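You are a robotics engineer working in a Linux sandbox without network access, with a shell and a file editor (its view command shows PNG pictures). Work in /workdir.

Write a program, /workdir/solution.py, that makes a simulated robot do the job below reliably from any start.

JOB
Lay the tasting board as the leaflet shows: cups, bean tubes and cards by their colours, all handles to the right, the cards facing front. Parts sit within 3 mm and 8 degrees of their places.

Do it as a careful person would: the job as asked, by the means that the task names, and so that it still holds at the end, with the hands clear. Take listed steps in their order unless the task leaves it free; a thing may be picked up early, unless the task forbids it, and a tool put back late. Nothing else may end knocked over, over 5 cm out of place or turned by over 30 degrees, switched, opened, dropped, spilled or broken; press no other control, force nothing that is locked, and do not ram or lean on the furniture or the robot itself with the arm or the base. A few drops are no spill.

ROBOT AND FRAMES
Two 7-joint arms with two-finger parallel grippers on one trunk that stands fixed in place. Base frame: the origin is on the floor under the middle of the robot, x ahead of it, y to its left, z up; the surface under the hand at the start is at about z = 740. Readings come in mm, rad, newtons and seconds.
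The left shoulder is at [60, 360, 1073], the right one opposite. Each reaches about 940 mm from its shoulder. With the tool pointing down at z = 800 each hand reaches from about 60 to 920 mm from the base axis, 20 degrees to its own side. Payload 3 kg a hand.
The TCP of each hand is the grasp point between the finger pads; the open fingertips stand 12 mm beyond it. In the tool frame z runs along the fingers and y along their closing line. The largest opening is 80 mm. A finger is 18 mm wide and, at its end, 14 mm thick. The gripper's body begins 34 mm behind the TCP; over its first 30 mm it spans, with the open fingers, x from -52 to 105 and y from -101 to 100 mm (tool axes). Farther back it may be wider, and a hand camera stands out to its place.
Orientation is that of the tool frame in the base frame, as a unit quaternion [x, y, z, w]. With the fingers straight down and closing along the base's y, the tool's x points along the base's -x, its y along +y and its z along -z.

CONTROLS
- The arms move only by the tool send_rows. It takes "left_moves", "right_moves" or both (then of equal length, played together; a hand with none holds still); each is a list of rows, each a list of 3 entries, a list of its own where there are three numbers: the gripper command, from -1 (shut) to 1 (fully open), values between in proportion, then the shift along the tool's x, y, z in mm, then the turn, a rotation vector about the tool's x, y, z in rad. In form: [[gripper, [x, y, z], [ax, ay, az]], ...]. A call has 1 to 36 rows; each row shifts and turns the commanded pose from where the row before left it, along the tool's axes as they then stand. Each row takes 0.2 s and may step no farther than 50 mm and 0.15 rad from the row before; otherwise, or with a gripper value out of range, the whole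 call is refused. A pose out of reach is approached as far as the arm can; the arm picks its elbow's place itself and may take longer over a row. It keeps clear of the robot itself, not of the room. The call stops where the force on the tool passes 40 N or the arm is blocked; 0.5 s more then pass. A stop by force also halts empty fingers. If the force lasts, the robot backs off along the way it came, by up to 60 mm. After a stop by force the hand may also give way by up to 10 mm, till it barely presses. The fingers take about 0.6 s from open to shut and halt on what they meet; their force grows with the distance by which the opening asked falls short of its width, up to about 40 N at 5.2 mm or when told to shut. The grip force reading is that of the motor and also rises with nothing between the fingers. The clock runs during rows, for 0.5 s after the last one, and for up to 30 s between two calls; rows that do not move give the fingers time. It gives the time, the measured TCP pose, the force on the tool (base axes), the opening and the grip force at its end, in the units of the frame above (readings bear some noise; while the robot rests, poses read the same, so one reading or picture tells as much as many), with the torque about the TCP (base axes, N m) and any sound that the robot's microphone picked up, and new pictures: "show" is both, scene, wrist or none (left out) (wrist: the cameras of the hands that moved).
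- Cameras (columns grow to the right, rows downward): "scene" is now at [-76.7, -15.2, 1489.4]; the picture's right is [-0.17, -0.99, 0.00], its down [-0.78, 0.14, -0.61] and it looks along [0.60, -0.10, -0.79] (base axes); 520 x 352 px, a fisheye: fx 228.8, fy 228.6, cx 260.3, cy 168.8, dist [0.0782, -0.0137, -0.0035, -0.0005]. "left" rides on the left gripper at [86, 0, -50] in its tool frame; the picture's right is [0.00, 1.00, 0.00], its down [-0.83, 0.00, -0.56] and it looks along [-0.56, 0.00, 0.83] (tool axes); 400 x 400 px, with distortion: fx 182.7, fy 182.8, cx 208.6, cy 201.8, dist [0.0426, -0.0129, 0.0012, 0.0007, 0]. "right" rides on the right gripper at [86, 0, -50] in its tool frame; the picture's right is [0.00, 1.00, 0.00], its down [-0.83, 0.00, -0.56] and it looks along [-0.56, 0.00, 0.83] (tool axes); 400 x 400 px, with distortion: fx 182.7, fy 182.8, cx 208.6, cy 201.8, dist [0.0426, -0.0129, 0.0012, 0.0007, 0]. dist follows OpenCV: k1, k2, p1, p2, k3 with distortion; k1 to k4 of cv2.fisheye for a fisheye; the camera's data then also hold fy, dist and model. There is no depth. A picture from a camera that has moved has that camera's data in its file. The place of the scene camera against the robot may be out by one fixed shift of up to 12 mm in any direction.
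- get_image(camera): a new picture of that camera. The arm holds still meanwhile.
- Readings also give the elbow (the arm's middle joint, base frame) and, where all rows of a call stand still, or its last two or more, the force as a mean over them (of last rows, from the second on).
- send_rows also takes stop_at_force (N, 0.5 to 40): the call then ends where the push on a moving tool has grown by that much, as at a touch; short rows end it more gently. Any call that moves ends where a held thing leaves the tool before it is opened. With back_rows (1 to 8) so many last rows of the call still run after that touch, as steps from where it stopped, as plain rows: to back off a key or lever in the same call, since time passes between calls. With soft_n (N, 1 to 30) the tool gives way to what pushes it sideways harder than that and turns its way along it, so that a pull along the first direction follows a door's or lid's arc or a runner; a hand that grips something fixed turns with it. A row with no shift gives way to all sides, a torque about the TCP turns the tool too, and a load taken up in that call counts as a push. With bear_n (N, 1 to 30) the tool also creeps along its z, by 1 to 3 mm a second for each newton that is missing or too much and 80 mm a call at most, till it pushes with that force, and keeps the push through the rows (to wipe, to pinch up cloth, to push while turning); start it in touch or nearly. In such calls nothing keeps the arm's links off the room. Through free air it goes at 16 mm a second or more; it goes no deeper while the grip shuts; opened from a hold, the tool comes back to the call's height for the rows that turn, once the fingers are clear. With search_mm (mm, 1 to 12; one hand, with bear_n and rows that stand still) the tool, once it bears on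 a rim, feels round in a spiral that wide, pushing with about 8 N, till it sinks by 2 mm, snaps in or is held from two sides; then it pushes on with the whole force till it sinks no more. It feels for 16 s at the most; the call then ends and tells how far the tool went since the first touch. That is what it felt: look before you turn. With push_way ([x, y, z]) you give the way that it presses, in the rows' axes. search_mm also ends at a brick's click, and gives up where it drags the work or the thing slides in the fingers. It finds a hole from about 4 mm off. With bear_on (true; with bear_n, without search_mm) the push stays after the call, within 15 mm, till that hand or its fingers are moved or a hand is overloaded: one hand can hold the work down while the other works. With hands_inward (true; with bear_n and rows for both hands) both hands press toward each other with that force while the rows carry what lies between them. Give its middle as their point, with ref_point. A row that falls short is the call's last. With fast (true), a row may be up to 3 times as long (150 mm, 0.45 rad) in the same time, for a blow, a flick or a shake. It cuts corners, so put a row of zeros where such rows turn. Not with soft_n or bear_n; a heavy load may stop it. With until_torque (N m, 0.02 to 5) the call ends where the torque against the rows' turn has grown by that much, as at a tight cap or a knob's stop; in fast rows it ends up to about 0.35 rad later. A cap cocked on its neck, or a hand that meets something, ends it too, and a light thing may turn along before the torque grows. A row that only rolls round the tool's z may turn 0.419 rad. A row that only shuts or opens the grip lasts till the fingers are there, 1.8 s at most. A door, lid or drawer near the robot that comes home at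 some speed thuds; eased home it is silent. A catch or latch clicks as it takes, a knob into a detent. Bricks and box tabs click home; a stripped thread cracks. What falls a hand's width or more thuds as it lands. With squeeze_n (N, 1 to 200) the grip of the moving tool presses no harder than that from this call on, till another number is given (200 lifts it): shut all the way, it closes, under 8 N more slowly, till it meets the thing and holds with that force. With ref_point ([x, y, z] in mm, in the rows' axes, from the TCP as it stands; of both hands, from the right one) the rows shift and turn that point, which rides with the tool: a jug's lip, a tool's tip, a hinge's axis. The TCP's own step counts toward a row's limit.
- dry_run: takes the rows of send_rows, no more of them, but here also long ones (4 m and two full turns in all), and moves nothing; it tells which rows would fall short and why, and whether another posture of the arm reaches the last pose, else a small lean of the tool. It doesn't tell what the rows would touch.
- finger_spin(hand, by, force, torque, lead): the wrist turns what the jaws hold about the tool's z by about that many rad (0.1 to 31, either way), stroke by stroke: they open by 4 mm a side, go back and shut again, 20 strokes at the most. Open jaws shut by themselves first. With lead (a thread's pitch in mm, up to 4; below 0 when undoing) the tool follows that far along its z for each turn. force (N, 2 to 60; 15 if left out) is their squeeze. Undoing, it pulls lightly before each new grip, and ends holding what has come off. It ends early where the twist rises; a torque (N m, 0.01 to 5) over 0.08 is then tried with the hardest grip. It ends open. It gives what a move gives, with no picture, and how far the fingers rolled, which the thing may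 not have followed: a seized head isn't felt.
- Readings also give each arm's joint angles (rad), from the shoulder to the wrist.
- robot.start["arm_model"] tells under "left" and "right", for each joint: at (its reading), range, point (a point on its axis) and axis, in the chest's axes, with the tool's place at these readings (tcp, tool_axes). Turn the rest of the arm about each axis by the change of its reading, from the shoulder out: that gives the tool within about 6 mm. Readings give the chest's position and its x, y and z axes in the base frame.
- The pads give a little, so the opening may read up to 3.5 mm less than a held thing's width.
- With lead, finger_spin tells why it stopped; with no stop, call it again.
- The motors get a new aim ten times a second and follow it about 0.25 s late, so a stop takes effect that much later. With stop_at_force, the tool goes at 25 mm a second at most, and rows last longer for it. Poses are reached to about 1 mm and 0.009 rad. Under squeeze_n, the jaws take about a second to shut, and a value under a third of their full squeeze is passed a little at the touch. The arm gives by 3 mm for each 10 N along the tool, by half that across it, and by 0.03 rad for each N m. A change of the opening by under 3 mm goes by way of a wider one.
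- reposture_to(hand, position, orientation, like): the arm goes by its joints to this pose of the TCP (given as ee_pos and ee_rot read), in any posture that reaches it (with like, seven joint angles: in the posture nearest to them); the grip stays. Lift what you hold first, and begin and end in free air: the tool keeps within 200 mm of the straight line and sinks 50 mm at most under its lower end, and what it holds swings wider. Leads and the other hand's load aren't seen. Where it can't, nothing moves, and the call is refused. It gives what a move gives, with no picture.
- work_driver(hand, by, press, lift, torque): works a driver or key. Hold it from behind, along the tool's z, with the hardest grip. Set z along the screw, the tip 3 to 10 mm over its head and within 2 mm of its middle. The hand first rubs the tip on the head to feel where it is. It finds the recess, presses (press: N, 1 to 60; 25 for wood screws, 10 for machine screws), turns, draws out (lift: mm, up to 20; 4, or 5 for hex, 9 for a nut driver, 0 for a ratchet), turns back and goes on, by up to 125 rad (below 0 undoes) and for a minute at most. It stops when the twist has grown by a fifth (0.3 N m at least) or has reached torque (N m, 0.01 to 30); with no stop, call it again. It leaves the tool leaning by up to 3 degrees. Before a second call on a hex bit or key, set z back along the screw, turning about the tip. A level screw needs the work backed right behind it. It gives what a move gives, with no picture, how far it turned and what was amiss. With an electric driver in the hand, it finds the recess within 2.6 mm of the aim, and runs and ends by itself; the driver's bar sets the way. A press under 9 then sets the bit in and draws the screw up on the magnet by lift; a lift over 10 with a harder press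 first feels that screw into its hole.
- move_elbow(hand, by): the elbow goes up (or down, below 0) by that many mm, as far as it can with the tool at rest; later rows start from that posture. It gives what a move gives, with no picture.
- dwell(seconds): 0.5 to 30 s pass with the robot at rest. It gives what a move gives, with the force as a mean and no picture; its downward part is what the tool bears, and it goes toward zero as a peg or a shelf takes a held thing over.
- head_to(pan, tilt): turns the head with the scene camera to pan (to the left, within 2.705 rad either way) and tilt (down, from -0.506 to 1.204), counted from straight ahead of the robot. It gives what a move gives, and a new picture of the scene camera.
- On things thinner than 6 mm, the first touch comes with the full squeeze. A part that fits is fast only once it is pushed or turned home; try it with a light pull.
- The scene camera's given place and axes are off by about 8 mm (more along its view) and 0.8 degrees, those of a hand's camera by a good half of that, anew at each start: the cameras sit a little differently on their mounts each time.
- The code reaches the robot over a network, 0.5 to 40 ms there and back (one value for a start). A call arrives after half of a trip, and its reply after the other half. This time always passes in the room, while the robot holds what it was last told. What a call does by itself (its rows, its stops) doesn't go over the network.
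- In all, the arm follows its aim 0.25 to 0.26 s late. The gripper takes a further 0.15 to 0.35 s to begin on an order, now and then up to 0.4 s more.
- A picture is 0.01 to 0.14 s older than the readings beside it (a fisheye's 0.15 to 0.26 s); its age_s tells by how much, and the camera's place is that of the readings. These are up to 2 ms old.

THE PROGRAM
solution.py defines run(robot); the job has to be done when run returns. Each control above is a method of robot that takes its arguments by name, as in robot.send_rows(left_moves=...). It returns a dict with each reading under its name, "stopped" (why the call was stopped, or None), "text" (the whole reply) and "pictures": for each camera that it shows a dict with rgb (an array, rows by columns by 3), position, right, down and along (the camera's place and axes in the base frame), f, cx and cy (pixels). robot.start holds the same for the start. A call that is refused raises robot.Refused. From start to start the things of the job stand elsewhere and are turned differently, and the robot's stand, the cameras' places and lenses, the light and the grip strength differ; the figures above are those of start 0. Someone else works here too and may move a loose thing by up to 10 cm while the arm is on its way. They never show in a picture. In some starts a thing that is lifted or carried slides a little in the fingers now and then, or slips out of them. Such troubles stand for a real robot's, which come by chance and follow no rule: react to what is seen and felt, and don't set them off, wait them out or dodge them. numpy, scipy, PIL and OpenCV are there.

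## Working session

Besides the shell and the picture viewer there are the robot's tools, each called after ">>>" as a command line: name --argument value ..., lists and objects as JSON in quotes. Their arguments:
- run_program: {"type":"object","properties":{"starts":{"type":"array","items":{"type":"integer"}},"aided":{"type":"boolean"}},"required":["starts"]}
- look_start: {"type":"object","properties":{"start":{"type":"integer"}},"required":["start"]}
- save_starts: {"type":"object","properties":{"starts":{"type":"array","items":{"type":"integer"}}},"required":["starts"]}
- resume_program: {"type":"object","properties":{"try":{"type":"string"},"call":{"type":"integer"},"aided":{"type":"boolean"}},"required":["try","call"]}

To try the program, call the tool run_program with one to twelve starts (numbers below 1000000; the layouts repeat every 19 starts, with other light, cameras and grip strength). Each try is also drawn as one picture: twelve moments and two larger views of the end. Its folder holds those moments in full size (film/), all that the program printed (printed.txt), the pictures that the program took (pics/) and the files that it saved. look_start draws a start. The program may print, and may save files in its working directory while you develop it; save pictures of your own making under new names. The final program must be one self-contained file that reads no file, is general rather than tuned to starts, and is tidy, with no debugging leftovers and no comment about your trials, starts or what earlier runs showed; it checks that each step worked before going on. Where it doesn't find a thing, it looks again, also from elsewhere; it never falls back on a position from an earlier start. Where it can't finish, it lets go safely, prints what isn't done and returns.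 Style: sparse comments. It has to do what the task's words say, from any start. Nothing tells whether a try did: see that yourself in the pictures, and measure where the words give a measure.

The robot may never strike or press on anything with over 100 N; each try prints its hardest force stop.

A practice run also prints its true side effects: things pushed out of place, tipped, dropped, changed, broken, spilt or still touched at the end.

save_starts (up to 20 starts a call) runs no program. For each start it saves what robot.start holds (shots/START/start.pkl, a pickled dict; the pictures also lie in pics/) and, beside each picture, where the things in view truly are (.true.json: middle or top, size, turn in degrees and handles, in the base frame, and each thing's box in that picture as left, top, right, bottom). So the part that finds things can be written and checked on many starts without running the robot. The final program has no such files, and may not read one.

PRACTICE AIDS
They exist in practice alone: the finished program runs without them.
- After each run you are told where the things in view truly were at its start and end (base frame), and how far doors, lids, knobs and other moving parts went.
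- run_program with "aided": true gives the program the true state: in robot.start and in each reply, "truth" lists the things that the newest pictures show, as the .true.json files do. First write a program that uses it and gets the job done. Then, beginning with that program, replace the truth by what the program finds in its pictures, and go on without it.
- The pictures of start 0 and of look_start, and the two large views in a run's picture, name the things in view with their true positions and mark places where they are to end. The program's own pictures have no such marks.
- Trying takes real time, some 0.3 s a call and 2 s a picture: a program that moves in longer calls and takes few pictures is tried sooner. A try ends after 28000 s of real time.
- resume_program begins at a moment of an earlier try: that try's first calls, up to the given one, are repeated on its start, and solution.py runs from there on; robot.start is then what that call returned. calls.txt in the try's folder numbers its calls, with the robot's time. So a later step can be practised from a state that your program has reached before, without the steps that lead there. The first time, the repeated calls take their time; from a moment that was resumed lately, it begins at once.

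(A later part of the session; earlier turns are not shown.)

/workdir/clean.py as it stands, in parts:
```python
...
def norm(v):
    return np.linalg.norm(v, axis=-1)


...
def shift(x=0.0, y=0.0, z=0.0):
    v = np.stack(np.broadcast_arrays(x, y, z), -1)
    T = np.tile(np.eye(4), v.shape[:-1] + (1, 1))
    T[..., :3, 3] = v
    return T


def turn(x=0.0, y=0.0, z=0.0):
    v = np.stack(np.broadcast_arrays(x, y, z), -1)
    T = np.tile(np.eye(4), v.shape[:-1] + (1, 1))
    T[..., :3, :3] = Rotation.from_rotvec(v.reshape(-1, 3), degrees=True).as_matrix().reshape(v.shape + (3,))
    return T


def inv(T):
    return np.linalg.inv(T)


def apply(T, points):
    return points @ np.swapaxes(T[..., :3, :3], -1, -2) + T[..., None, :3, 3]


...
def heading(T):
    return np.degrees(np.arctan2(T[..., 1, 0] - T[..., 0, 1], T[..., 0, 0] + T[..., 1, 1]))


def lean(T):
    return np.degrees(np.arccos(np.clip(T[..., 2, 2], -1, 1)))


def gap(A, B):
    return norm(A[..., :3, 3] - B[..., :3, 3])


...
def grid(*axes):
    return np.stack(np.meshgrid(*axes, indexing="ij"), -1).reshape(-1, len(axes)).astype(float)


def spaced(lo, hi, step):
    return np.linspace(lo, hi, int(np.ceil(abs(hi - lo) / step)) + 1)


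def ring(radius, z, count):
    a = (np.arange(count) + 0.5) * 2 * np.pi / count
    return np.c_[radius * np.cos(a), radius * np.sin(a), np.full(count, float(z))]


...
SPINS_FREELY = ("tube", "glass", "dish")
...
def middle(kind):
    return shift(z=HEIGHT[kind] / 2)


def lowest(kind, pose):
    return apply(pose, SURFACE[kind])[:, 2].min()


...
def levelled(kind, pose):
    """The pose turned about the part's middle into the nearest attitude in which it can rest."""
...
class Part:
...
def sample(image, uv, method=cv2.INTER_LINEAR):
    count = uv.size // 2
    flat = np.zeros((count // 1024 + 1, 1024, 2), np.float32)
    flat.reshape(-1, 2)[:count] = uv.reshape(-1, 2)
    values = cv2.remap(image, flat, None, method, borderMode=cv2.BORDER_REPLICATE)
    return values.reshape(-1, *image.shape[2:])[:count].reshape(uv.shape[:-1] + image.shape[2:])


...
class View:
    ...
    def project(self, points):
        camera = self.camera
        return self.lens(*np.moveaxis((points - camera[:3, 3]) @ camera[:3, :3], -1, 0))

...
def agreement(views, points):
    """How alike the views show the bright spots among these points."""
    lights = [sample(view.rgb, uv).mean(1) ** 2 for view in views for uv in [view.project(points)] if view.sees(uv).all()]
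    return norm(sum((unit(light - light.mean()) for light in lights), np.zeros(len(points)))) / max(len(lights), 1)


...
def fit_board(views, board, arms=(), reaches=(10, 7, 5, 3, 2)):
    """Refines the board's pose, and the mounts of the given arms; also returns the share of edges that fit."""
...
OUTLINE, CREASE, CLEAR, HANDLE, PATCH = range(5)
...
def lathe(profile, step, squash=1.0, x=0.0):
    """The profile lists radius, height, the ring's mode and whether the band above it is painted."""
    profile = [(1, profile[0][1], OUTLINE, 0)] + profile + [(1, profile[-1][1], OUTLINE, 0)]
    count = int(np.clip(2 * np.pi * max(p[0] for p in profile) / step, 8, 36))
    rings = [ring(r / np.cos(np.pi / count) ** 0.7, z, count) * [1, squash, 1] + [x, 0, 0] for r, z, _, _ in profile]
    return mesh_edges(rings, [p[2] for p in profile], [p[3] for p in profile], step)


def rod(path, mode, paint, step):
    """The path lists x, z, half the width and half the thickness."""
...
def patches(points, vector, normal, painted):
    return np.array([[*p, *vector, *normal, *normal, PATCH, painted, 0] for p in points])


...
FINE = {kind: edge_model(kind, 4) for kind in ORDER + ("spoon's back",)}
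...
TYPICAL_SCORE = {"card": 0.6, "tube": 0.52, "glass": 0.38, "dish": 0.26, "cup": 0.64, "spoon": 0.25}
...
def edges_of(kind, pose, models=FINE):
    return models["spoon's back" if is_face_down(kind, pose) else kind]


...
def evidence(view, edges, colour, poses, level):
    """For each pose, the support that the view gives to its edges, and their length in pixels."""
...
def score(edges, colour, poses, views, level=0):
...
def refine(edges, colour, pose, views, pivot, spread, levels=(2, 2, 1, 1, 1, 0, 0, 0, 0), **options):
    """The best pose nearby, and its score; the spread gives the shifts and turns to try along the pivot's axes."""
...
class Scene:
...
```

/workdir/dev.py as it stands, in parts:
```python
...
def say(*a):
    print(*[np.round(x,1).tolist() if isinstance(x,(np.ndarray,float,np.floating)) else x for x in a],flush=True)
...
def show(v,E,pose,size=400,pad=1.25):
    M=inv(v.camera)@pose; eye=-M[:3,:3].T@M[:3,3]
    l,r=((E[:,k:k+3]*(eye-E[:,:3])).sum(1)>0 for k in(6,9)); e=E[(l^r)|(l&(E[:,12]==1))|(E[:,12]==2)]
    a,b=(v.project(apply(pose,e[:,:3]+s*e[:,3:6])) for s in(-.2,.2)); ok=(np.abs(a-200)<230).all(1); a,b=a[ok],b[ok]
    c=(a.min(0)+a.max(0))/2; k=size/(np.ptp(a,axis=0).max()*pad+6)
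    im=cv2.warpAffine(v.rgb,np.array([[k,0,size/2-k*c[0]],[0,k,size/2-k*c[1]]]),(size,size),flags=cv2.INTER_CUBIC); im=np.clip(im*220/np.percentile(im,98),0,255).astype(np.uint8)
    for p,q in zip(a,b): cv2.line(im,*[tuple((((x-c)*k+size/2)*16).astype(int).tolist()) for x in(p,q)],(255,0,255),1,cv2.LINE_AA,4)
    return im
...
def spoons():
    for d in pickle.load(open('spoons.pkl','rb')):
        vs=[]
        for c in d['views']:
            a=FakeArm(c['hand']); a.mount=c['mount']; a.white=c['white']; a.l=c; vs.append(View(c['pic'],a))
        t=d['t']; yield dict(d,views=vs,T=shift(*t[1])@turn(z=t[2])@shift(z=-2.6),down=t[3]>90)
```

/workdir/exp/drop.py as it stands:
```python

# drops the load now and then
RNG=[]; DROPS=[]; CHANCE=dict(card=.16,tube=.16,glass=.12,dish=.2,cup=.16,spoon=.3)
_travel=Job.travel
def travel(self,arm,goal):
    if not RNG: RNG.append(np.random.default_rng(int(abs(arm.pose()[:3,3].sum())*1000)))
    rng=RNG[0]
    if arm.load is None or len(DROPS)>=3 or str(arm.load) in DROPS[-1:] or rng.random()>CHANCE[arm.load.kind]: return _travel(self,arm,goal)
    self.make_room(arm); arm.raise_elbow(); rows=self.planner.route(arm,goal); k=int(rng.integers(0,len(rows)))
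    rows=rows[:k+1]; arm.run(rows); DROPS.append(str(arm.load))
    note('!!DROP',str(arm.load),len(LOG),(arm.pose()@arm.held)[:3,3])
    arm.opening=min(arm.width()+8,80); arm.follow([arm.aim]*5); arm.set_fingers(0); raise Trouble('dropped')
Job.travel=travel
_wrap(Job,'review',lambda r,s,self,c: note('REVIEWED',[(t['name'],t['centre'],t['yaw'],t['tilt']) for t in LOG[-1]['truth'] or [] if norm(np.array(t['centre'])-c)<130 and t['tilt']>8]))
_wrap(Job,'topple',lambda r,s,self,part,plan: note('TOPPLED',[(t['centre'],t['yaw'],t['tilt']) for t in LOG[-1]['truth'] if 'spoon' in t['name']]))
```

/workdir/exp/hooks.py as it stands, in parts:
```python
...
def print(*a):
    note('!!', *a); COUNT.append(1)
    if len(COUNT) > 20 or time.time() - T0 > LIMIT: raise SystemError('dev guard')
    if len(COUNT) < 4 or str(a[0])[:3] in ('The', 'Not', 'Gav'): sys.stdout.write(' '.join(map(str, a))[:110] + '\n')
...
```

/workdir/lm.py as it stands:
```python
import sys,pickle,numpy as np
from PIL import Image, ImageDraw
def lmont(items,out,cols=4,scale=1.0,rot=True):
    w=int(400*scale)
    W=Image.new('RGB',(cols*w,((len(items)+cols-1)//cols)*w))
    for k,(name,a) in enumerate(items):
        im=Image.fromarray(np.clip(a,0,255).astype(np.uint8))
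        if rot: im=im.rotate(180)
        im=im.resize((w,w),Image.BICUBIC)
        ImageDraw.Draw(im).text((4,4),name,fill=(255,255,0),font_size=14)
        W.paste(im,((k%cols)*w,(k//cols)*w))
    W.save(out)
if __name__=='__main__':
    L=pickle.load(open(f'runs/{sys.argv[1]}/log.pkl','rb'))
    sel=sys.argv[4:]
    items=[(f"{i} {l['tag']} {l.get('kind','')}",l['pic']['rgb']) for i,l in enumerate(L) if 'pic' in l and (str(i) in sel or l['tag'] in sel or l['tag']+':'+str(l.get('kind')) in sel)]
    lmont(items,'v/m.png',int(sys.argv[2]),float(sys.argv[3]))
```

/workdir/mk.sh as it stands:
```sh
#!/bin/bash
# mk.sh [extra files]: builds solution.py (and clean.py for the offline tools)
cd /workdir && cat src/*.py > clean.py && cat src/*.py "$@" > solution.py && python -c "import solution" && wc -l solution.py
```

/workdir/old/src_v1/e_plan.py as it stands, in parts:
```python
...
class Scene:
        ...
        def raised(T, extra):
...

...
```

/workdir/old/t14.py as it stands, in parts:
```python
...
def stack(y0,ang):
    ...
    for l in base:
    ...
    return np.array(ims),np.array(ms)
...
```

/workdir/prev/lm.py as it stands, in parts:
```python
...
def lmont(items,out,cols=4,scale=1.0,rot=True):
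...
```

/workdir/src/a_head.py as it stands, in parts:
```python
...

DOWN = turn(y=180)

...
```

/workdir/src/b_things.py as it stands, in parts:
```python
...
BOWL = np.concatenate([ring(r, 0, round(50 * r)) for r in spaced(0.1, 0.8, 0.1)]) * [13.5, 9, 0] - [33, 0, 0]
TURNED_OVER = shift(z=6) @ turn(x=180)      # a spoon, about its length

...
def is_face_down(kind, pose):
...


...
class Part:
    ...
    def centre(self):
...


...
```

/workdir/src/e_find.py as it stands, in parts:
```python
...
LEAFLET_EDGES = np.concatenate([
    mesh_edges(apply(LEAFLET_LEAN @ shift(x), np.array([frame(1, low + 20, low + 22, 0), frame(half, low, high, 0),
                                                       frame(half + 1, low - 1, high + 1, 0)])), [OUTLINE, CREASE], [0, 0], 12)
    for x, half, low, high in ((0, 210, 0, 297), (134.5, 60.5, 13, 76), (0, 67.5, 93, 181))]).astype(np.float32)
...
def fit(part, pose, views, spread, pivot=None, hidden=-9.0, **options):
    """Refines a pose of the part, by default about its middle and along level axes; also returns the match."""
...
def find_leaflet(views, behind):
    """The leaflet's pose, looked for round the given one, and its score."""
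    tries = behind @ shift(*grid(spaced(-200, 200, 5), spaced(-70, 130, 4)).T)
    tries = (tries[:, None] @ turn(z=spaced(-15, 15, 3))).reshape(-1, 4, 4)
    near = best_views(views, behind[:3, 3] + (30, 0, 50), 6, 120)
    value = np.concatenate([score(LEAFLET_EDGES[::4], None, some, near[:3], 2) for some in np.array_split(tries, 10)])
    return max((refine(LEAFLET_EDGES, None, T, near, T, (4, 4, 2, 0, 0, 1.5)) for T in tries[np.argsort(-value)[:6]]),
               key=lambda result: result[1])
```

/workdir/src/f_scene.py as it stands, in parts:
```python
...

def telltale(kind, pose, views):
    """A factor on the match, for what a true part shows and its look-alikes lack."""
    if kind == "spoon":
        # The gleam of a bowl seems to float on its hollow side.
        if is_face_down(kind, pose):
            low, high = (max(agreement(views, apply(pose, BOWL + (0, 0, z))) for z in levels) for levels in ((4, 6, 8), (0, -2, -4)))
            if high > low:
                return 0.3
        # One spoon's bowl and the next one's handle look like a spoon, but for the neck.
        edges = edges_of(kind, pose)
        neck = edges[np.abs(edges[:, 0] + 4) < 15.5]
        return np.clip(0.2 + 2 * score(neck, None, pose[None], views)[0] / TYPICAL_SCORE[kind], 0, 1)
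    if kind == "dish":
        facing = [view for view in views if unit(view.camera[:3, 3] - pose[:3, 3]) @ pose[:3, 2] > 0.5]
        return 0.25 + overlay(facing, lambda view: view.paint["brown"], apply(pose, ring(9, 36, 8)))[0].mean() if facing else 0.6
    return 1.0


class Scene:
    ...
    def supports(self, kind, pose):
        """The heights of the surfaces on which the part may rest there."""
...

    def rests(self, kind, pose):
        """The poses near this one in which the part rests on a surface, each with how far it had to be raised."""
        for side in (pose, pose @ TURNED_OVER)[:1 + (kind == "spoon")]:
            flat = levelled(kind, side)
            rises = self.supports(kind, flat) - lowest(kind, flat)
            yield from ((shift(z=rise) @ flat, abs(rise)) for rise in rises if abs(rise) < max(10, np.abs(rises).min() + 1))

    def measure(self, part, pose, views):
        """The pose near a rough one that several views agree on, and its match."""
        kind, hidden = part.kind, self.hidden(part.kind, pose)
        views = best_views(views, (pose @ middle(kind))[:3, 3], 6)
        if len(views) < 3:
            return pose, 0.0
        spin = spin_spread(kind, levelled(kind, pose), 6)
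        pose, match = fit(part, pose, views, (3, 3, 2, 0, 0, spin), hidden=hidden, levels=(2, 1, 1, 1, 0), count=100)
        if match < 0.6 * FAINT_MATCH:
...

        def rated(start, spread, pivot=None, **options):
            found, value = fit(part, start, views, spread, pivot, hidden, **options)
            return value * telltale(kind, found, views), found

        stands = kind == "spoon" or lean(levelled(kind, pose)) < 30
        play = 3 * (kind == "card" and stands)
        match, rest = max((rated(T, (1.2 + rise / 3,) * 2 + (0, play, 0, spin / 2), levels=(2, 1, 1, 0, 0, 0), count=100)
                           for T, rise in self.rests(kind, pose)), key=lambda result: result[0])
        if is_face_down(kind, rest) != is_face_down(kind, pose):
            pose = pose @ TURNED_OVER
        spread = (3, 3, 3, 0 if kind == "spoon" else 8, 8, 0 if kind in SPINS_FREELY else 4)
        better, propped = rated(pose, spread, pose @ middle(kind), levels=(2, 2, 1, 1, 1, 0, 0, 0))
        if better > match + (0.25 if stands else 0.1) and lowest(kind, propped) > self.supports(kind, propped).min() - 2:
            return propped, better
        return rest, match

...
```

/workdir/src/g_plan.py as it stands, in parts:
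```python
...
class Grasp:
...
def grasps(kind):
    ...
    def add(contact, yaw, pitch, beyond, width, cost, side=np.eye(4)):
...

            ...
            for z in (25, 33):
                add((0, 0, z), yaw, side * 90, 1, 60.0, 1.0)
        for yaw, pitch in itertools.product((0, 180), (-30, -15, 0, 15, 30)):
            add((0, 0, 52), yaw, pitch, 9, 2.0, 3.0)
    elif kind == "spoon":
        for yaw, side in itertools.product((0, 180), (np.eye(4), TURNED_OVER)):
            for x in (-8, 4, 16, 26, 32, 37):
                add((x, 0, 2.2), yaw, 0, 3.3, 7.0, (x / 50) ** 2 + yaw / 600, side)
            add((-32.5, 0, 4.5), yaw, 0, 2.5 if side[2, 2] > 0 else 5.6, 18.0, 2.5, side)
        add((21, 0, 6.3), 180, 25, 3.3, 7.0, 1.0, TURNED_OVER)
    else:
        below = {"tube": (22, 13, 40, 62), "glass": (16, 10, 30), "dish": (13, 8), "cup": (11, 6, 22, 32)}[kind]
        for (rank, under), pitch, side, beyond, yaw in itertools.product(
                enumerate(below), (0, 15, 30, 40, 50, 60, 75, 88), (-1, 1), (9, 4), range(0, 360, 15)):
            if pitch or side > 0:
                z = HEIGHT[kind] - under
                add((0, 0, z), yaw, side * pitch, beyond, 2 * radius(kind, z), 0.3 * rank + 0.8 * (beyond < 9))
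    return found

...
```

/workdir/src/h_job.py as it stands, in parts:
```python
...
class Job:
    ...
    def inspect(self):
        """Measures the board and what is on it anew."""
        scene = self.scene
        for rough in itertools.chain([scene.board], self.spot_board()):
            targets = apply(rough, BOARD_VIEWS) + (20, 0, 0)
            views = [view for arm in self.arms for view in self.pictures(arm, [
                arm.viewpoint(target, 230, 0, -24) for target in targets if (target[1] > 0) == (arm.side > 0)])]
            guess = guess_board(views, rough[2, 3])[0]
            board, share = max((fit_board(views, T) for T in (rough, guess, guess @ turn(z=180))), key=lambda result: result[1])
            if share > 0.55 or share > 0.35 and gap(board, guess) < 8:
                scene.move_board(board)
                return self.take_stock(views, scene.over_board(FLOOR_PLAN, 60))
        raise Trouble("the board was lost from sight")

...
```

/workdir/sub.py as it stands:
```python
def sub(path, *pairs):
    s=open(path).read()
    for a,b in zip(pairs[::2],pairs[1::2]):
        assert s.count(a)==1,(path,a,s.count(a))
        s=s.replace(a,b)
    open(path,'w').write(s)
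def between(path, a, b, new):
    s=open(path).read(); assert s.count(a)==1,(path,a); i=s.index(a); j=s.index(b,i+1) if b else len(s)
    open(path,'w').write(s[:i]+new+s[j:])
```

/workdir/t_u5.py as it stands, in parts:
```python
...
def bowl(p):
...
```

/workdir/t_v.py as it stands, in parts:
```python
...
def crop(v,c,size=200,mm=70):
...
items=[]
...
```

```bash
cd /workdir; export OMP_NUM_THREADS=1; cat > t_y.py <<'E'
from dev import *
import clean
sc=Scene(); part=Part('spoon')
def model(prof,sq=0.675):
    return np.concatenate([lathe(prof,4,sq,-32.9), rod([(-19.7, 3.5, 2.3, 1), (37.3, 2.7, 4.3, 1), (45.9, 2.7, 2.85, 1), (46.9, 2.7, 0.3, 0.3)], OUTLINE, 0, 4),
                  patches(grid([-33, 0, 15, 28, 40], [0], [3]), (0, 6, 0), (0, 0, 1), 1)]).astype(np.float32)
V=[model([(6.5, 1.6, OUTLINE, 0), (13.5, 6.05, CREASE, 0)]),model([(6.5, 1.6, OUTLINE, 0), (13.5, 6.05, CREASE, 0),(11,6.1,CREASE,0)]),model([(6.5, 1.6, OUTLINE, 0), (11.2, 6.05, CREASE, 0)],0.63)]
k=0
for d in spoons():
    z=int(d['t'][1][2]-740); k+=1
    if d['down'] or z in(19,24) and k%7: continue
    out=[]
    for E in V:
        T,m=refine(E,'pale',d['T'],d['views'],d['T'],(1.5,1.5,0.7,0,0,2),levels=(1,1,0,0,0),count=100)
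        h=[np.sum([evidence(v,s,'pale',T[None],0) for v in d['views']],0)[:,0] for s in (E[E[:,0]<-19],E[E[:,0]>=-19])]
        out.append(f"{m/.25*100:4.0f} ({h[0][0]/(h[0][1]+40)*400:3.0f} {h[1][0]/(h[1][1]+40)*400:3.0f}) d{gap(T,d['T']):.1f}")
    print(z,d['run'][1:3],d['run'][-2:],*out)
E
python t_y.py | sort -n
```

```text
3 18 t9  145 (138 169) d1.3  140 (129 173) d1.1  140 (131 166) d1.7
3 29 30   97 ( 88 127) d2.3   94 ( 75 153) d1.2  104 ( 91 144) d1.2
3 29 30  128 (122 148) d1.7  140 (132 166) d0.9  148 (144 161) d0.9
3 31 33  116 (117 115) d1.6  118 (119 117) d0.9  126 (150 118) d0.5
3 31 35   62 ( 64  62) d1.1   54 ( 52  62) d1.2   71 ( 98  62) d1.5
3 31 35   83 ( 84  82) d1.0   72 ( 68  85) d1.1   91 ( 98  89) d1.5
6 29 30   69 ( 99  59) d1.4   70 ( 99  61) d1.5   64 ( 74  61) d1.6
7 29 30   42 ( 36  60) d1.7   60 ( 59  61) d1.7   67 ( 65  73) d1.5
7 29 30   74 ( 75  73) d1.3   79 ( 86  77) d1.6   81 ( 93  77) d1.8
19 18 t9  121 (108 161) d1.2  101 ( 80 165) d1.1   70 ( 67  80) d0.5
19 20 24   81 ( 69 119) d0.9   75 ( 55 135) d0.5   64 ( 39 141) d0.6
19 25 30  100 ( 84 147) d1.0  100 ( 78 167) d0.9   98 ( 75 167) d0.7
19 25 40  129 (114 174) d0.6  106 ( 82 179) d0.5   74 ( 50 144) d2.4
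19 26 25  111 (102 138) d0.9   92 ( 77 135) d1.0   72 ( 72  72) d1.7
19 26 30  106 ( 93 144) d0.6   96 ( 79 148) d0.6   82 ( 59 150) d0.5
19 26 32   93 ( 80 129) d0.5   87 ( 71 136) d0.6   76 ( 55 136) d0.9
19 31 33  101 (104 100) d1.5   89 ( 85  99) d1.5   68 ( 59  98) d0.6
24 18 17  147 (135 185) d0.7  104 ( 78 182) d0.7   82 ( 64 137) d2.0
24 20 19  133 (123 163) d1.0   89 ( 65 161) d0.9   69 ( 68  72) d0.8
24 20 21  152 (147 165) d1.3  104 ( 83 168) d1.2   83 ( 66 135) d1.9
24 20 26  166 (164 172) d0.8  115 ( 95 173) d0.9   79 ( 72 101) d0.5
24 25 27  168 (165 177) d1.1  113 ( 93 174) d1.2   86 ( 85  91) d1.3
24 26 30  168 (154 212) d0.9  116 ( 82 219) d1.3   96 ( 83 135) d2.3
24 26 33  146 (136 178) d1.1   96 ( 67 183) d1.0   80 ( 65 125) d2.0
25 26 33  156 (142 200) d0.7  106 ( 76 198) d0.7   91 ( 88 102) d1.6
27 20 24  133 (139 131) d1.6  110 (108 117) d1.1   67 ( 48 124) d1.3
```

```bash
cd /workdir; export OMP_NUM_THREADS=1; cat > e1.py <<'E'
from sub import *
between('src/f_scene.py','        # The gleam of a bowl seems','    if kind == "dish":\n        facing','''        hollow = -hollowness(views, pose @ TURNED_OVER) if is_face_down(kind, pose) else hollowness(views, pose)
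        # One spoon's bowl and the next one's handle look like a spoon, but for the neck.
        edges = edges_of(kind, pose)
        neck = score(edges[np.abs(edges[:, 0] + 4) < 15.5], None, pose[None], views)[0] / TYPICAL_SCORE[kind]
        return np.clip(0.9 + 5 * hollow, 0.3, 1.25) * np.clip(0.2 + 2 * neck, 0, 1)
''')
sub('src/f_scene.py','def telltale(','''def hollowness(views, pose):
    """Above zero where a spoon's hollow side is up: its rim is bright, and its gleam seems to float above the bowl."""
    above, below = (max(agreement(views, apply(pose, BOWL + (0, 0, z))) for z in levels) for levels in ((6, 8, 10), (2, 0, -2)))
    rings = apply(pose, RIM_RINGS[:, None] + grid(spaced(-2, 2, 1), spaced(-1, 1, 1), [0])[:, None])
    inner, rim, outer = np.mean([np.log(sample(view.rgb, view.project(rings)).mean(-1) + 8) for view in views], 0)
    return above - below + np.median(rim - (inner + outer) / 2, 1).max() - 0.02


def telltale(''')
sub('src/b_things.py','TURNED_OVER =','''RIM_RINGS = np.array([ring(r, 5.5, 24) for r in (0.6, 0.92, 1.22)]) * [13.5, 9, 1] - [33, 0, 0]
TURNED_OVER =''')
E
python e1.py; ./mk.sh; cat > t_y.py <<'E'
from dev import *
sc=Scene(); part=Part('spoon'); rng=np.random.default_rng(1); out={}
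for k,d in enumerate(spoons()):
    z=int(d['t'][1][2]-740); sc.board=d['board']
    if not d['down'] and z in(19,24) and k%2: continue
    r=[]
    for side in (0,1):
        T=d['T']@shift(*rng.normal(0,1.5,3))@(TURNED_OVER if side else np.eye(4))
        pose,m=sc.measure(part,T,d['views']); e=norm(Part('spoon',pose=pose).centre()-d['t'][1])
        r.append(f"{m*100:.0f}"+(f"d{e:.1f}" if e>2.2 else '')+('' if (lean(pose)>90)==d['down'] else '!!'))
    out.setdefault((d['down'],z),[]).append('/'.join(r))
for k in sorted(out): print(k,*out[k])
E
time python t_y.py
```

```text
1760 solution.py
(False, 3) 176/176 148/141 93/93 136/136 81d4.6/16!! 103/104
(False, 6) 82d4.1/82d4.1
(False, 7) 52!!/125 46d4.8/50d5.0
(False, 19) 146/146 81/39d9.1 113/113 154/154 132/132 125/126 140/140 131/130 102/101 99/99 163/162 138/138 117/117 119/119 161/161 119/124d2.5 137/137 163/162 120/120 136/135 124/124 170/170 118/118 135/134
(False, 24) 162/162 184/185 171/171 205/205 165/166 160/160 206/206 165/165 231/231 202/202 198/198 209/208 186/186 178/178 239/239 182/182 182/182 225/225 215/215 208/208 163/163 177/178 149/149 222/222 209/209
(False, 25) 184/184
(False, 27) 242/244
(True, 2) 14d8.2!!/14d8.2!! 125/123 0!!/3d8.2!! 36d9.5/41d9.4 160/159 149/148 135/135
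(True, 10) 160d2.3/181 194/193 135d2.3/135d2.3 164d2.5/165d2.5 154d2.3/154d2.3 163d2.2/164d2.3 138d2.3/138 165d2.9/165d2.9 145d3.0/145d3.0 150d2.6/150d2.6
(True, 23) 188d2.4/186d2.8 186d2.8/183d3.0 187/184d2.8 202d2.7/203d2.8 190d2.2/183d2.9 214/214 243/243
real	1m2.885s
user	1m2.425s
sys	0m0.444s
```

```bash
cd /workdir; export OMP_NUM_THREADS=1; cat > t_y2.py <<'E'
from dev import *
import clean
sc=Scene(); part=Part('spoon'); rng=np.random.default_rng(1); out={}
of,ot=clean.fit,clean.telltale
def f(part,pose,views,spread,*a,**k):
    r=of(part,pose,views,spread,*a,**k); say('   fit',(inv(T0)@pose@middle('spoon'))[:3,3],int(lean(pose)),'->',(inv(T0)@r[0]@middle('spoon'))[:3,3],heading(inv(T0)@r[0]@(TURNED_OVER if lean(r[0])>90 else np.eye(4))),int(r[1]*100)); return r
def t(kind,pose,views):
    r=ot(kind,pose,views); print('        tell',round(r,2),round(hollowness(views,pose@(TURNED_OVER if lean(pose)>90 else np.eye(4))),2)); return r
clean.fit,clean.telltale=f,t
for k,d in enumerate(spoons()):
    if not(d['run']=='031_start32' and d['down'] and d['g'] in(12,31)): continue
    sc.board=d['board']; T0=d['T']; print(d['g'],d['t'])
    sc.measure(part,d['T']@TURNED_OVER,d['views'])
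E
python t_y2.py
```

```text
12 ('tasting spoon', [557.0, -382.0, 742.0], 5.0, 178)
   fit [0.0, 0.0, 3.2] 180 -> [0.9, -1.2, 1.5] 2.2 87
   fit [0.9, -1.2, 3.3] 180 -> [0.9, -1.2, 3.3] 1.9 91
        tell 0.0 -0.06
   fit [0.9, -1.2, 11.3] 180 -> [-0.7, -0.0, 11.3] 0.1 36
        tell 0.32 -0.27
   fit [0.9, -1.2, 2.8] 0 -> [1.0, 0.0, 2.8] -0.1 114
        tell 0.0 -0.21
   fit [0.9, -1.2, 10.8] 0 -> [0.4, -0.0, 10.8] 1.0 48
        tell 0.26 -0.28
   fit [0.9, -1.2, 1.0] 0 -> [1.1, 0.1, -0.3] -0.2 134
        tell 0.0 -0.07
31 ('tasting spoon', [557.0, -382.0, 742.0], 5.0, 178)
   fit [0.0, 0.0, 3.2] 180 -> [1.0, -1.3, 2.2] 1.7 105
   fit [1.0, -1.3, 3.3] 180 -> [0.8, -1.2, 3.3] 1.6 102
        tell 0.0 -0.06
   fit [1.0, -1.3, 11.3] 180 -> [-2.5, 0.0, 11.3] 0.7 38
        tell 0.0 -0.29
   fit [1.0, -1.3, 2.8] 0 -> [1.1, -0.0, 2.8] -0.5 106
        tell 0.0 -0.21
   fit [1.0, -1.3, 10.8] 0 -> [0.6, 0.1, 10.8] 0.4 43
        tell 0.07 -0.3
   fit [1.0, -1.3, 1.7] 0 -> [1.1, -0.1, -0.5] -0.2 137
        tell 0.0 -0.01
```

```bash
cd /workdir; export OMP_NUM_THREADS=1; cat > t_y2.py <<'E'
from dev import *
items=[]
for k,d in enumerate(spoons()):
    if not(d['run']=='031_start32' and d['down'] and d['g'] in(31,) or d['run']=='031_start33' and d['g']==19 and d['down']): continue
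    T=d['T']@shift(z=0.2)@TURNED_OVER
    E=FINE["spoon's back"]; neck=E[np.abs(E[:,0]+4)<15.5]
    for dy in spaced(-2,2,0.5): say(dy,[int(400*score(neck,None,(T@shift(0,dy))[None],[v])[0]) for v in d['views']],int(400*score(neck,None,(T@shift(0,dy))[None],d['views'])[0]))
    items+=[(str(i),show(v,E,T)) for i,v in enumerate(d['views'])]
lmont(items,'v/m.png',5,0.75,rot=False)
E
python t_y2.py
```

```text
-2.0 [-61, -10, -27, -13, 4] -59
-1.5 [-2, -13, -1, -71, 8] -43
-1.0 [7, -13, 2, -95, 11] -46
-0.5 [12, -10, 3, -92, 11] -40
0.0 [13, 1, 0, -83, 5] -33
0.5 [11, 3, -30, -61, 6] -37
1.0 [3, 9, -57, -39, 12] -38
1.5 [-3, 13, -62, -31, 14] -37
2.0 [-36, 12, -34, -27, 13] -38
-2.0 [-116, -47, -33, -8, 0] -113
-1.5 [-58, -25, -2, 2, -20] -57
-1.0 [8, 1, 5, 9, -34] -5
-0.5 [28, 6, 10, 14, -26] 18
0.0 [44, 7, 12, 17, -7] 40
0.5 [48, 5, 11, 17, 0] 45
1.0 [36, 2, 8, 15, 3] 36
1.5 [17, -17, 3, 11, 1] 9
2.0 [-7, -50, -3, 7, 0] -30
```

View /workdir/v/m.png

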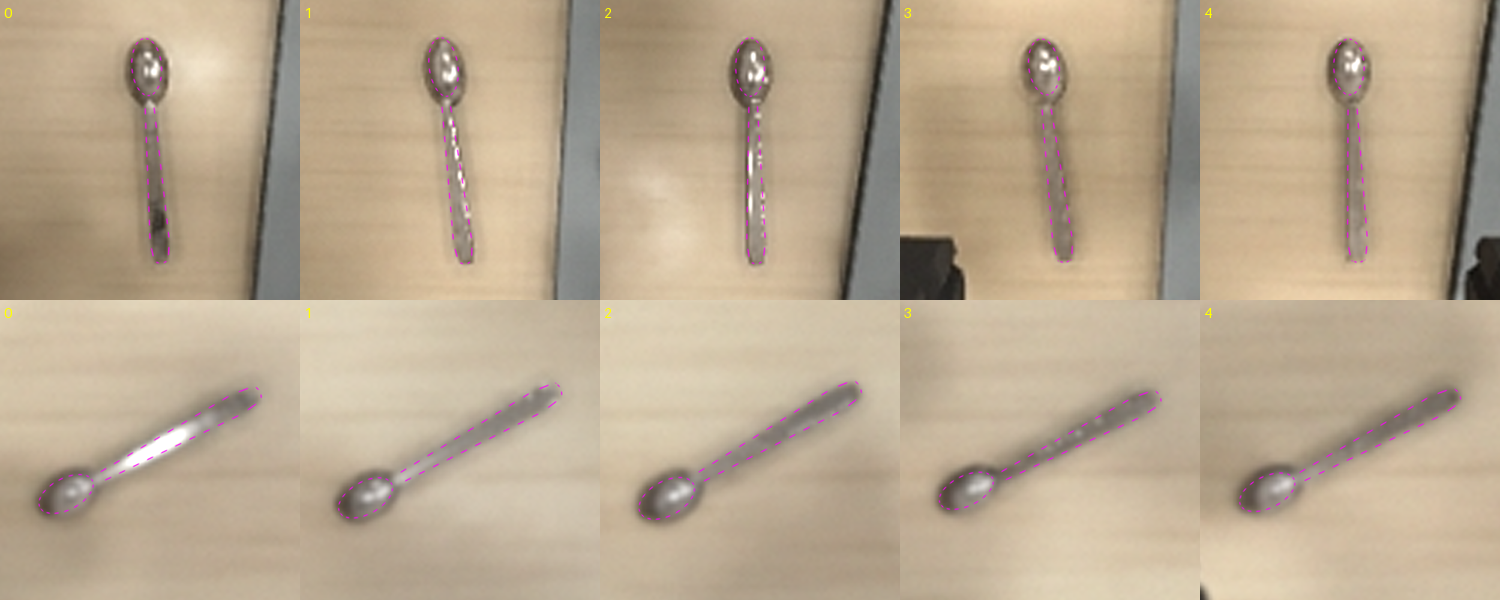

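```bash
cd /workdir; export OMP_NUM_THREADS=1; cat > t_y2.py <<'E'
from dev import *
def neck(views,T):
    P=apply(T,grid([-6,0,6],spaced(-15,1,2),[3]).reshape(3,-1,3)[...,[1,0,2]])
    a,b,c=np.moveaxis([np.log(sample(v.rgb,v.project(P))+8) for v in views],1,0)
    return np.median(np.minimum(norm(b-a),norm(b-c)).mean(0))
out={}
for k,d in enumerate(spoons()):
    T=d['T']; z=int(d['t'][1][2]-740)
    out.setdefault((d['down'],z),[]).append(f"{neck(d['views'],T)*100:.0f}/{neck(d['views'],T@shift(-33)@turn(z=180)@shift(33))*100:.0f}")
for k in sorted(out): print(k,*out[k])
E
python t_y2.py
```

```text
(False, 3) 42/1 19/2 28/3 18/3 15/3 18/4
(False, 6) 27/2
(False, 7) 27/1 29/1
(False, 19) 44/2 32/4 53/2 64/4 31/2 30/3 53/2 31/5 45/3 35/6 50/2 49/13 58/2 57/2 39/2 53/5 24/2 18/4 48/2 53/2 69/2 58/17 62/3 44/3 62/3 79/3 48/26 69/3 54/3 58/3 43/2 43/3 63/2 69/3 74/2 60/22 61/2 57/3 47/32 62/2 50/2 58/4 75/2 70/20 83/8 71/30 22/2 80/2 82/4
(False, 24) 90/14 83/24 78/15 128/11 82/34 72/17 180/11 100/32 97/15 92/17 100/19 94/9 97/17 102/27 104/4 80/33 110/11 115/6 98/35 96/4 112/5 107/6 87/6 102/7 121/33 122/9 78/16 98/25 101/8 105/42 76/17 79/5 72/30 79/6 78/26 113/12 96/12 122/14 131/13 131/8 121/37 64/13 67/32 108/10 89/21 91/31 75/14 98/21 151/10 108/9 108/9
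(False, 25) 115/4
(False, 27) 103/14
(True, 2) 27/3 19/4 15/2 26/3 36/3 36/3 36/3
(True, 10) 28/2 68/3 54/2 29/2 32/2 32/2 38/28 48/15 44/15 41/15
(True, 23) 123/10 121/7 122/13 118/11 148/11 110/12 81/12
```

```bash
cd /workdir; export OMP_NUM_THREADS=1; cat > e1.py <<'E'
from sub import *
between('src/f_scene.py','        edges = edges_of(kind, pose)\n        neck','    if kind == "dish":\n        facing','''        left, neck, right = np.stack([np.log(sample(view.rgb, view.project(apply(pose, NECK))) + 8) for view in views], 1)
        contrast = np.median(np.minimum(norm(neck - left), norm(neck - right)).mean(0))
        return np.clip(0.9 + 5 * hollow, 0.3, 1.25) * min(contrast / 0.15, 1)
''')
sub('src/b_things.py','TURNED_OVER =','''NECK = np.array([grid(spaced(-15, 1, 2), [y], [3]) for y in (-6, 0, 6)])
TURNED_OVER =''')
E
python e1.py; ./mk.sh; time python t_y.py; cat t_s2.py | head -30
```

```text
1761 solution.py
(False, 3) 176/176 148/141 93/93 136/136 81d4.6/74 103/104
(False, 6) 73d7.1!!/73d7.1!!
(False, 7) 91d4.9!!/92d4.9!! 64d5.0!!/66d4.9!!
(False, 19) 146/146 81/52d9.1 113/113 154/154 132/132 125/126 140/140 131/130 102/101 99/99 163/162 138/138 117/117 119/119 161/161 119/124d2.5 137/137 163/162 120/120 136/135 124/124 170/170 118/118 135/134
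(False, 24) 162/162 184/185 171/171 205/205 165/166 160/160 206/206 165/165 231/231 202/202 198/198 209/208 186/186 178/178 239/239 182/182 182/182 225/225 215/215 208/208 163/163 177/178 149/149 222/222 209/209
(False, 25) 184/184
(False, 27) 242/244
(True, 2) 121/120 133/133 123/124 126/126 171/171 149/148 135/135
(True, 10) 160d2.3/181 194/193 135d2.3/135d2.3 164d2.5/165d2.5 154d2.3/154d2.3 163d2.2/164d2.3 138d2.3/138 165d2.9/165d2.9 145d3.0/145d3.0 150d2.6/150d2.6
(True, 23) 188d2.4/186d2.8 186d2.8/183d3.0 187/184d2.8 202d2.7/203d2.8 190d2.2/183d2.9 214/214 243/243
from t_s import *
for run in sys.argv[1:]:
    name,sc,views,parts,c=next(sets(run)); sc.parts=[p for p in parts if p.kind!='spoon']; true=[p for p in parts if p.kind=='spoon']; t=time.time()
    p=Part('spoon'); turned=attitudes('spoon',False); spots=sc.spots(p,views,sc.open,turned)
    rough=np.array(sweep(COARSE['spoon'],'pale',turned,spots,views,40)); w=[]; t1=time.time()-t
    for q in true:
        d=gap(rough,q.pose)+np.abs(wrap(heading(rough)-heading(q.pose)))/2; w.append(f"{np.argmax(d<8) if d.min()<8 else -1}/{norm(spots-(q.pose@shift(-32.5))[:3,3]).min():.0f}")
    t=time.time(); out=sc.search(p,views,sc.open,3)
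    print(run[4:],*w,'%.0fs'%t1,'|',*[f"{m*100:.0f}({d:.0f})" if d<25 else f"{m*100:.0f}x" for T,m in out for d in [min(gap(T,q.pose) for q in true)]],'%.0fs'%(time.time()-t),flush=True)
real	1m0.022s
user	0m59.558s
sys	0m0.452s
```

```bash
cd /workdir; export OMP_NUM_THREADS=1; cat > t_y2.py <<'E'
from dev import *
import clean
sc=Scene(); part=Part('spoon'); rng=np.random.default_rng(1); out={}
of,ot=clean.fit,clean.telltale
def f(part,pose,views,spread,*a,**k):
    r=of(part,pose,views,spread,*a,**k); say('   fit',(inv(T0)@pose@middle('spoon'))[:3,3],int(lean(pose)),'->',(inv(T0)@r[0]@middle('spoon'))[:3,3],heading(inv(T0)@r[0]@(TURNED_OVER if lean(r[0])>90 else np.eye(4))),lean(r[0]),int(r[1]*100)); return r
def t(kind,pose,views):
    r=ot(kind,pose,views); print('        tell',round(r,2),round(hollowness(views,pose@(TURNED_OVER if lean(pose)>90 else np.eye(4))),2)); return r
clean.fit,clean.telltale=f,t
for k,d in enumerate(spoons()):
    if d['down'] or int(d['t'][1][2]-740) not in (6,7): continue
    sc.board=d['board']; T0=d['T']; print(d['g'],d['t'])
    sc.measure(part,d['T'],d['views'])
E
python t_y2.py; python t_s2.py 013_start3 013_start4 013_start6 013_start7 013_start8 013_start9 013_start10 013_start12 013_start15 013_start17
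```

```text
24 ('tasting spoon', [513.0, -300.0, 747.0], -37.0, 11)
   fit [0.0, -0.0, 2.8] 0 -> [-0.2, -1.0, 3.7] -2.9 0.0 68
   fit [-0.2, -1.0, -1.0] 0 -> [1.3, -2.9, -1.0] -4.5 0.0 45
        tell 1.25 0.22
   fit [-0.2, -1.0, 7.0] 0 -> [-3.1, 0.1, 7.0] -2.6 0.0 67
        tell 0.3 -0.24
   fit [-0.2, -1.0, -0.5] 179 -> [1.4, -1.9, -0.5] -3.7 180.0 62
        tell 0.3 0.2
   fit [-0.2, -1.0, 7.5] 179 -> [-0.3, -0.2, 7.5] -1.8 180.0 73
        tell 1.25 -0.22
   fit [-0.2, -1.0, 4.2] 179 -> [0.3, -0.5, 4.3] -2.3 177.6 102
        tell 0.52 0.08
29 ('tasting spoon', [513.0, -300.0, 747.0], -37.0, 11)
   fit [0.0, -0.0, 2.8] 0 -> [-0.6, -1.6, 2.0] -2.6 0.0 42
   fit [-0.6, -1.6, -1.0] 0 -> [-1.4, -3.2, -1.0] -2.3 0.0 29
        tell 1.25 0.23
   fit [-0.6, -1.6, 7.0] 0 -> [-2.0, -0.6, 7.0] -2.0 0.0 33
        tell 0.3 -0.34
   fit [-0.6, -1.6, -0.5] 180 -> [-1.0, -1.8, -0.5] -4.0 180.0 36
        tell 0.3 0.25
   fit [-0.6, -1.6, 7.5] 180 -> [-0.5, -0.3, 7.5] -1.7 180.0 51
        tell 1.25 -0.34
   fit [-0.6, -1.6, 2.5] 180 -> [-1.1, -0.2, 6.7] -1.1 178.0 53
        tell 1.25 -0.23
44 ('tasting spoon', [495.0, -313.0, 746.0], -68.0, 6)
   fit [0.0, 0.0, 2.8] 0 -> [1.0, 3.9, 3.9] 5.0 0.0 66
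   fit [1.3, -0.9, -0.0] 0 -> [2.4, 3.1, -0.0] 5.7 0.0 40
        tell 1.25 0.22
   fit [1.3, -0.9, 8.0] 0 -> [1.2, -0.1, 8.0] -0.3 0.0 53
        tell 0.3 -0.25
   fit [1.3, -0.9, 0.5] 180 -> [2.9, 3.9, 0.5] 3.8 180.0 67
        tell 0.3 0.17
   fit [1.3, -0.9, 8.5] 180 -> [-0.6, -0.9, 8.5] 1.1 180.0 71
        tell 1.25 -0.23
   fit [1.3, -0.9, 4.4] 180 -> [-0.3, -1.0, 5.9] 0.9 178.9 84
        tell 0.86 0.01
start3 0/1 2/1 3/1 4s | 108(1) 103(1) 90(1) 6s
start4 -1/1 1/1 0/1 2s | 156(1) 101(1) 94(1) 5s
start6 -1/1 0/1 1/1 3s | 144(1) 133(1) 97(3) 6s
start7 -1/1 0/1 1/1 3s | 127(1) 96(1) 43(12) 10s
start8 -1/1 0/1 1/1 4s | 132(1) 105(1) 78(1) 68(16) 67(18) 11s
start9 2/1 0/1 1/1 3s | 161(1) 144(1) 111(1) 6s
start10 0/1 1/1 3/1 3s | 132(1) 107(1) 86(1) 43(17) 5s
start12 1/1 0/1 2/1 4s | 125(1) 122(1) 101(1) 44(17) 7s
start15 -1/1 1/1 0/1 2s | 142(2) 105(2) 91(1) 5s
start17 0/1 1/1 2/1 3s | 132(0) 103(0) 91(1) 54(16) 44(17) 40x 6s
```

```bash
cd /workdir; export OMP_NUM_THREADS=1; cat > e1.py <<'E'
from sub import *
between('src/f_scene.py','    def rests(','    def measure(','''    def rests(self, kind, pose):
        """The poses near this one in which the part rests on a surface, each with how far it had to be raised."""
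        flat = levelled(kind, pose)
        rises = self.supports(kind, flat) - lowest(kind, flat)
        return [(shift(z=rise) @ flat, abs(rise)) for rise in rises if abs(rise) < max(10, np.abs(rises).min() + 1)]

''')
between('src/f_scene.py','        def rated(start','        if better > match + (0.25','''        def rated(start, spread, pivot=None, **options):
            found, value = fit(part, start, views, spread, pivot, hidden, **options)
            return found, value * telltale(kind, found, views)

        stands = kind == "spoon" or lean(levelled(kind, pose)) < 30
        play = 3 * (kind == "card" and stands)
        sides = (pose, pose @ TURNED_OVER)[:1 + (kind == "spoon")]
        rest, match = best_of(rated(T, (1.2 + rise / 3,) * 2 + (0, play, 0, spin / 2), levels=(2, 1, 1, 0, 0, 0), count=100)
                              for side in sides for T, rise in self.rests(kind, side))
        spread = (3, 3, 3, 0 if kind == "spoon" else 8, 8, 0 if kind in SPINS_FREELY else 4)
        propped, better = best_of(rated(side, spread, side @ middle(kind), levels=(2, 2, 1, 1, 1, 0, 0, 0)) for side in sides)
''')
sub('src/a_head.py','DOWN = turn(y=180)','''def best_of(results):
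    return max(results, key=lambda result: result[1])


DOWN = turn(y=180)''')
sub('src/e_find.py','''    return max((refine(LEAFLET_EDGES, None, T, near, T, (4, 4, 2, 0, 0, 1.5)) for T in tries[np.argsort(-value)[:6]]),
               key=lambda result: result[1])''','''    return best_of(refine(LEAFLET_EDGES, None, T, near, T, (4, 4, 2, 0, 0, 1.5)) for T in tries[np.argsort(-value)[:6]])''')
sub('src/h_job.py','''max((fit_board(views, T) for T in (rough, guess, guess @ turn(z=180))), key=lambda result: result[1])''','''best_of(fit_board(views, T) for T in (rough, guess, guess @ turn(z=180)))''')
E
python e1.py; ./mk.sh; python t_y2.py | grep -A1 -E "spoon|-> .* (1?[0-9]?[1-9]\.[0-9]|0\.[1-9]|179\.[0-9]) [0-9]+$" | cut -c1-100 | tail -42; cat > t_v2.py <<'E'
exec(open('t_v.py').read().split('items=[]')[0]); items=[]
for d in spoons():
    if d['down'] or int(d['t'][1][2]-740) not in (6,7): continue
    items+=[(str(d['g']),crop(v,np.array(d['t'][1]),280)) for v in d['views'][:5]]
lmont(items,'v/m.png',5,0.6,rot=False)
E
python t_v2.py
```

```text
1762 solution.py
24 ('tasting spoon', [513.0, -300.0, 747.0], -37.0, 11)
   fit [0.0, -0.0, 2.8] 0 -> [-0.2, -1.0, 3.7] -2.9 0.0 68
--
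   fit [-0.2, -1.0, 3.7] 0 -> [0.6, -1.3, 3.3] -1.0 5.7 99
        tell 1.25 0.21
   fit [-0.2, -1.0, 4.2] 179 -> [0.3, -0.5, 4.3] -2.3 177.6 102
        tell 0.52 0.08
29 ('tasting spoon', [513.0, -300.0, 747.0], -37.0, 11)
   fit [0.0, -0.0, 2.8] 0 -> [-0.6, -1.6, 2.0] -2.6 0.0 42
--
   fit [-0.6, -1.6, 2.0] 0 -> [-1.6, -1.4, 1.5] 0.1 12.0 86
        tell 1.25 0.31
   fit [-0.6, -1.6, 2.5] 180 -> [-1.1, -0.2, 6.7] -1.1 178.0 53
        tell 1.25 -0.23
44 ('tasting spoon', [495.0, -313.0, 746.0], -68.0, 6)
   fit [0.0, 0.0, 2.8] 0 -> [1.0, 3.9, 3.9] 5.0 0.0 66
--
   fit [1.3, -0.9, 3.9] 0 -> [1.1, -0.7, 4.3] 0.1 3.8 85
        tell 1.25 0.19
   fit [1.3, -0.9, 4.4] 180 -> [-0.3, -1.0, 5.9] 0.9 178.9 84
        tell 0.86 0.01
```

```bash
cd /workdir; export OMP_NUM_THREADS=1; cat > e1.py <<'E'
from sub import *
sub('src/f_scene.py','''        if better > match + (0.25 if stands else 0.1) and lowest''','''        margin = 0.25 if stands and is_face_down(kind, propped) == is_face_down(kind, rest) else 0.1
        if better > match + margin and lowest''')
sub('src/g_plan.py','''            add((-32.5, 0, 4.5), yaw, 0, 2.5 if side[2, 2] > 0 else 5.6, 18.0, 2.5, side)
''','''            add((-32.5, 0, 4.5), yaw, 0, 2.5 if side[2, 2] > 0 else 5.6, 18.0, 2.5, side)
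            add((30, 0, 2.2), yaw, 0, 0.8, 7.0, 7.0, side)
''')
E
python e1.py; ./mk.sh exp/hooks.py exp/drop.py; python t_y.py; rm -rf runs/*/pics
```

```text
1850 solution.py
(False, 3) 176/176 148/141 93/93 136/136 81d4.6/74 103/104
(False, 6) 88d4.1/88d4.1
(False, 7) 123/125 64d5.0!!/66d4.9!!
(False, 19) 146/146 81/52d9.1 113/113 154/154 132/132 125/126 140/140 131/130 102/101 99/99 163/162 138/138 117/117 119/119 161/161 119/124d2.5 137/137 163/162 120/120 136/135 124/124 170/170 118/118 135/134
(False, 24) 162/162 184/185 171/171 205/205 165/166 160/160 206/206 165/165 231/231 202/202 198/198 209/208 186/186 178/178 239/239 182/182 182/182 225/225 215/215 208/208 163/163 177/178 149/149 222/222 209/209
(False, 25) 184/184
(False, 27) 242/244
(True, 2) 121/120 133/133 123/124 126/126 171/171 149/148 135/135
(True, 10) 160d2.3/181 194/193 135d2.3/135d2.3 164d2.5/165d2.5 154d2.3/154d2.3 163d2.2/164d2.3 138d2.3/138 165d2.9/165d2.9 145d3.0/145d3.0 150d2.6/150d2.6
(True, 23) 188d2.4/186d2.8 186d2.8/183d3.0 187/184d2.8 202d2.7/203d2.8 190d2.2/183d2.9 214/214 243/243
```

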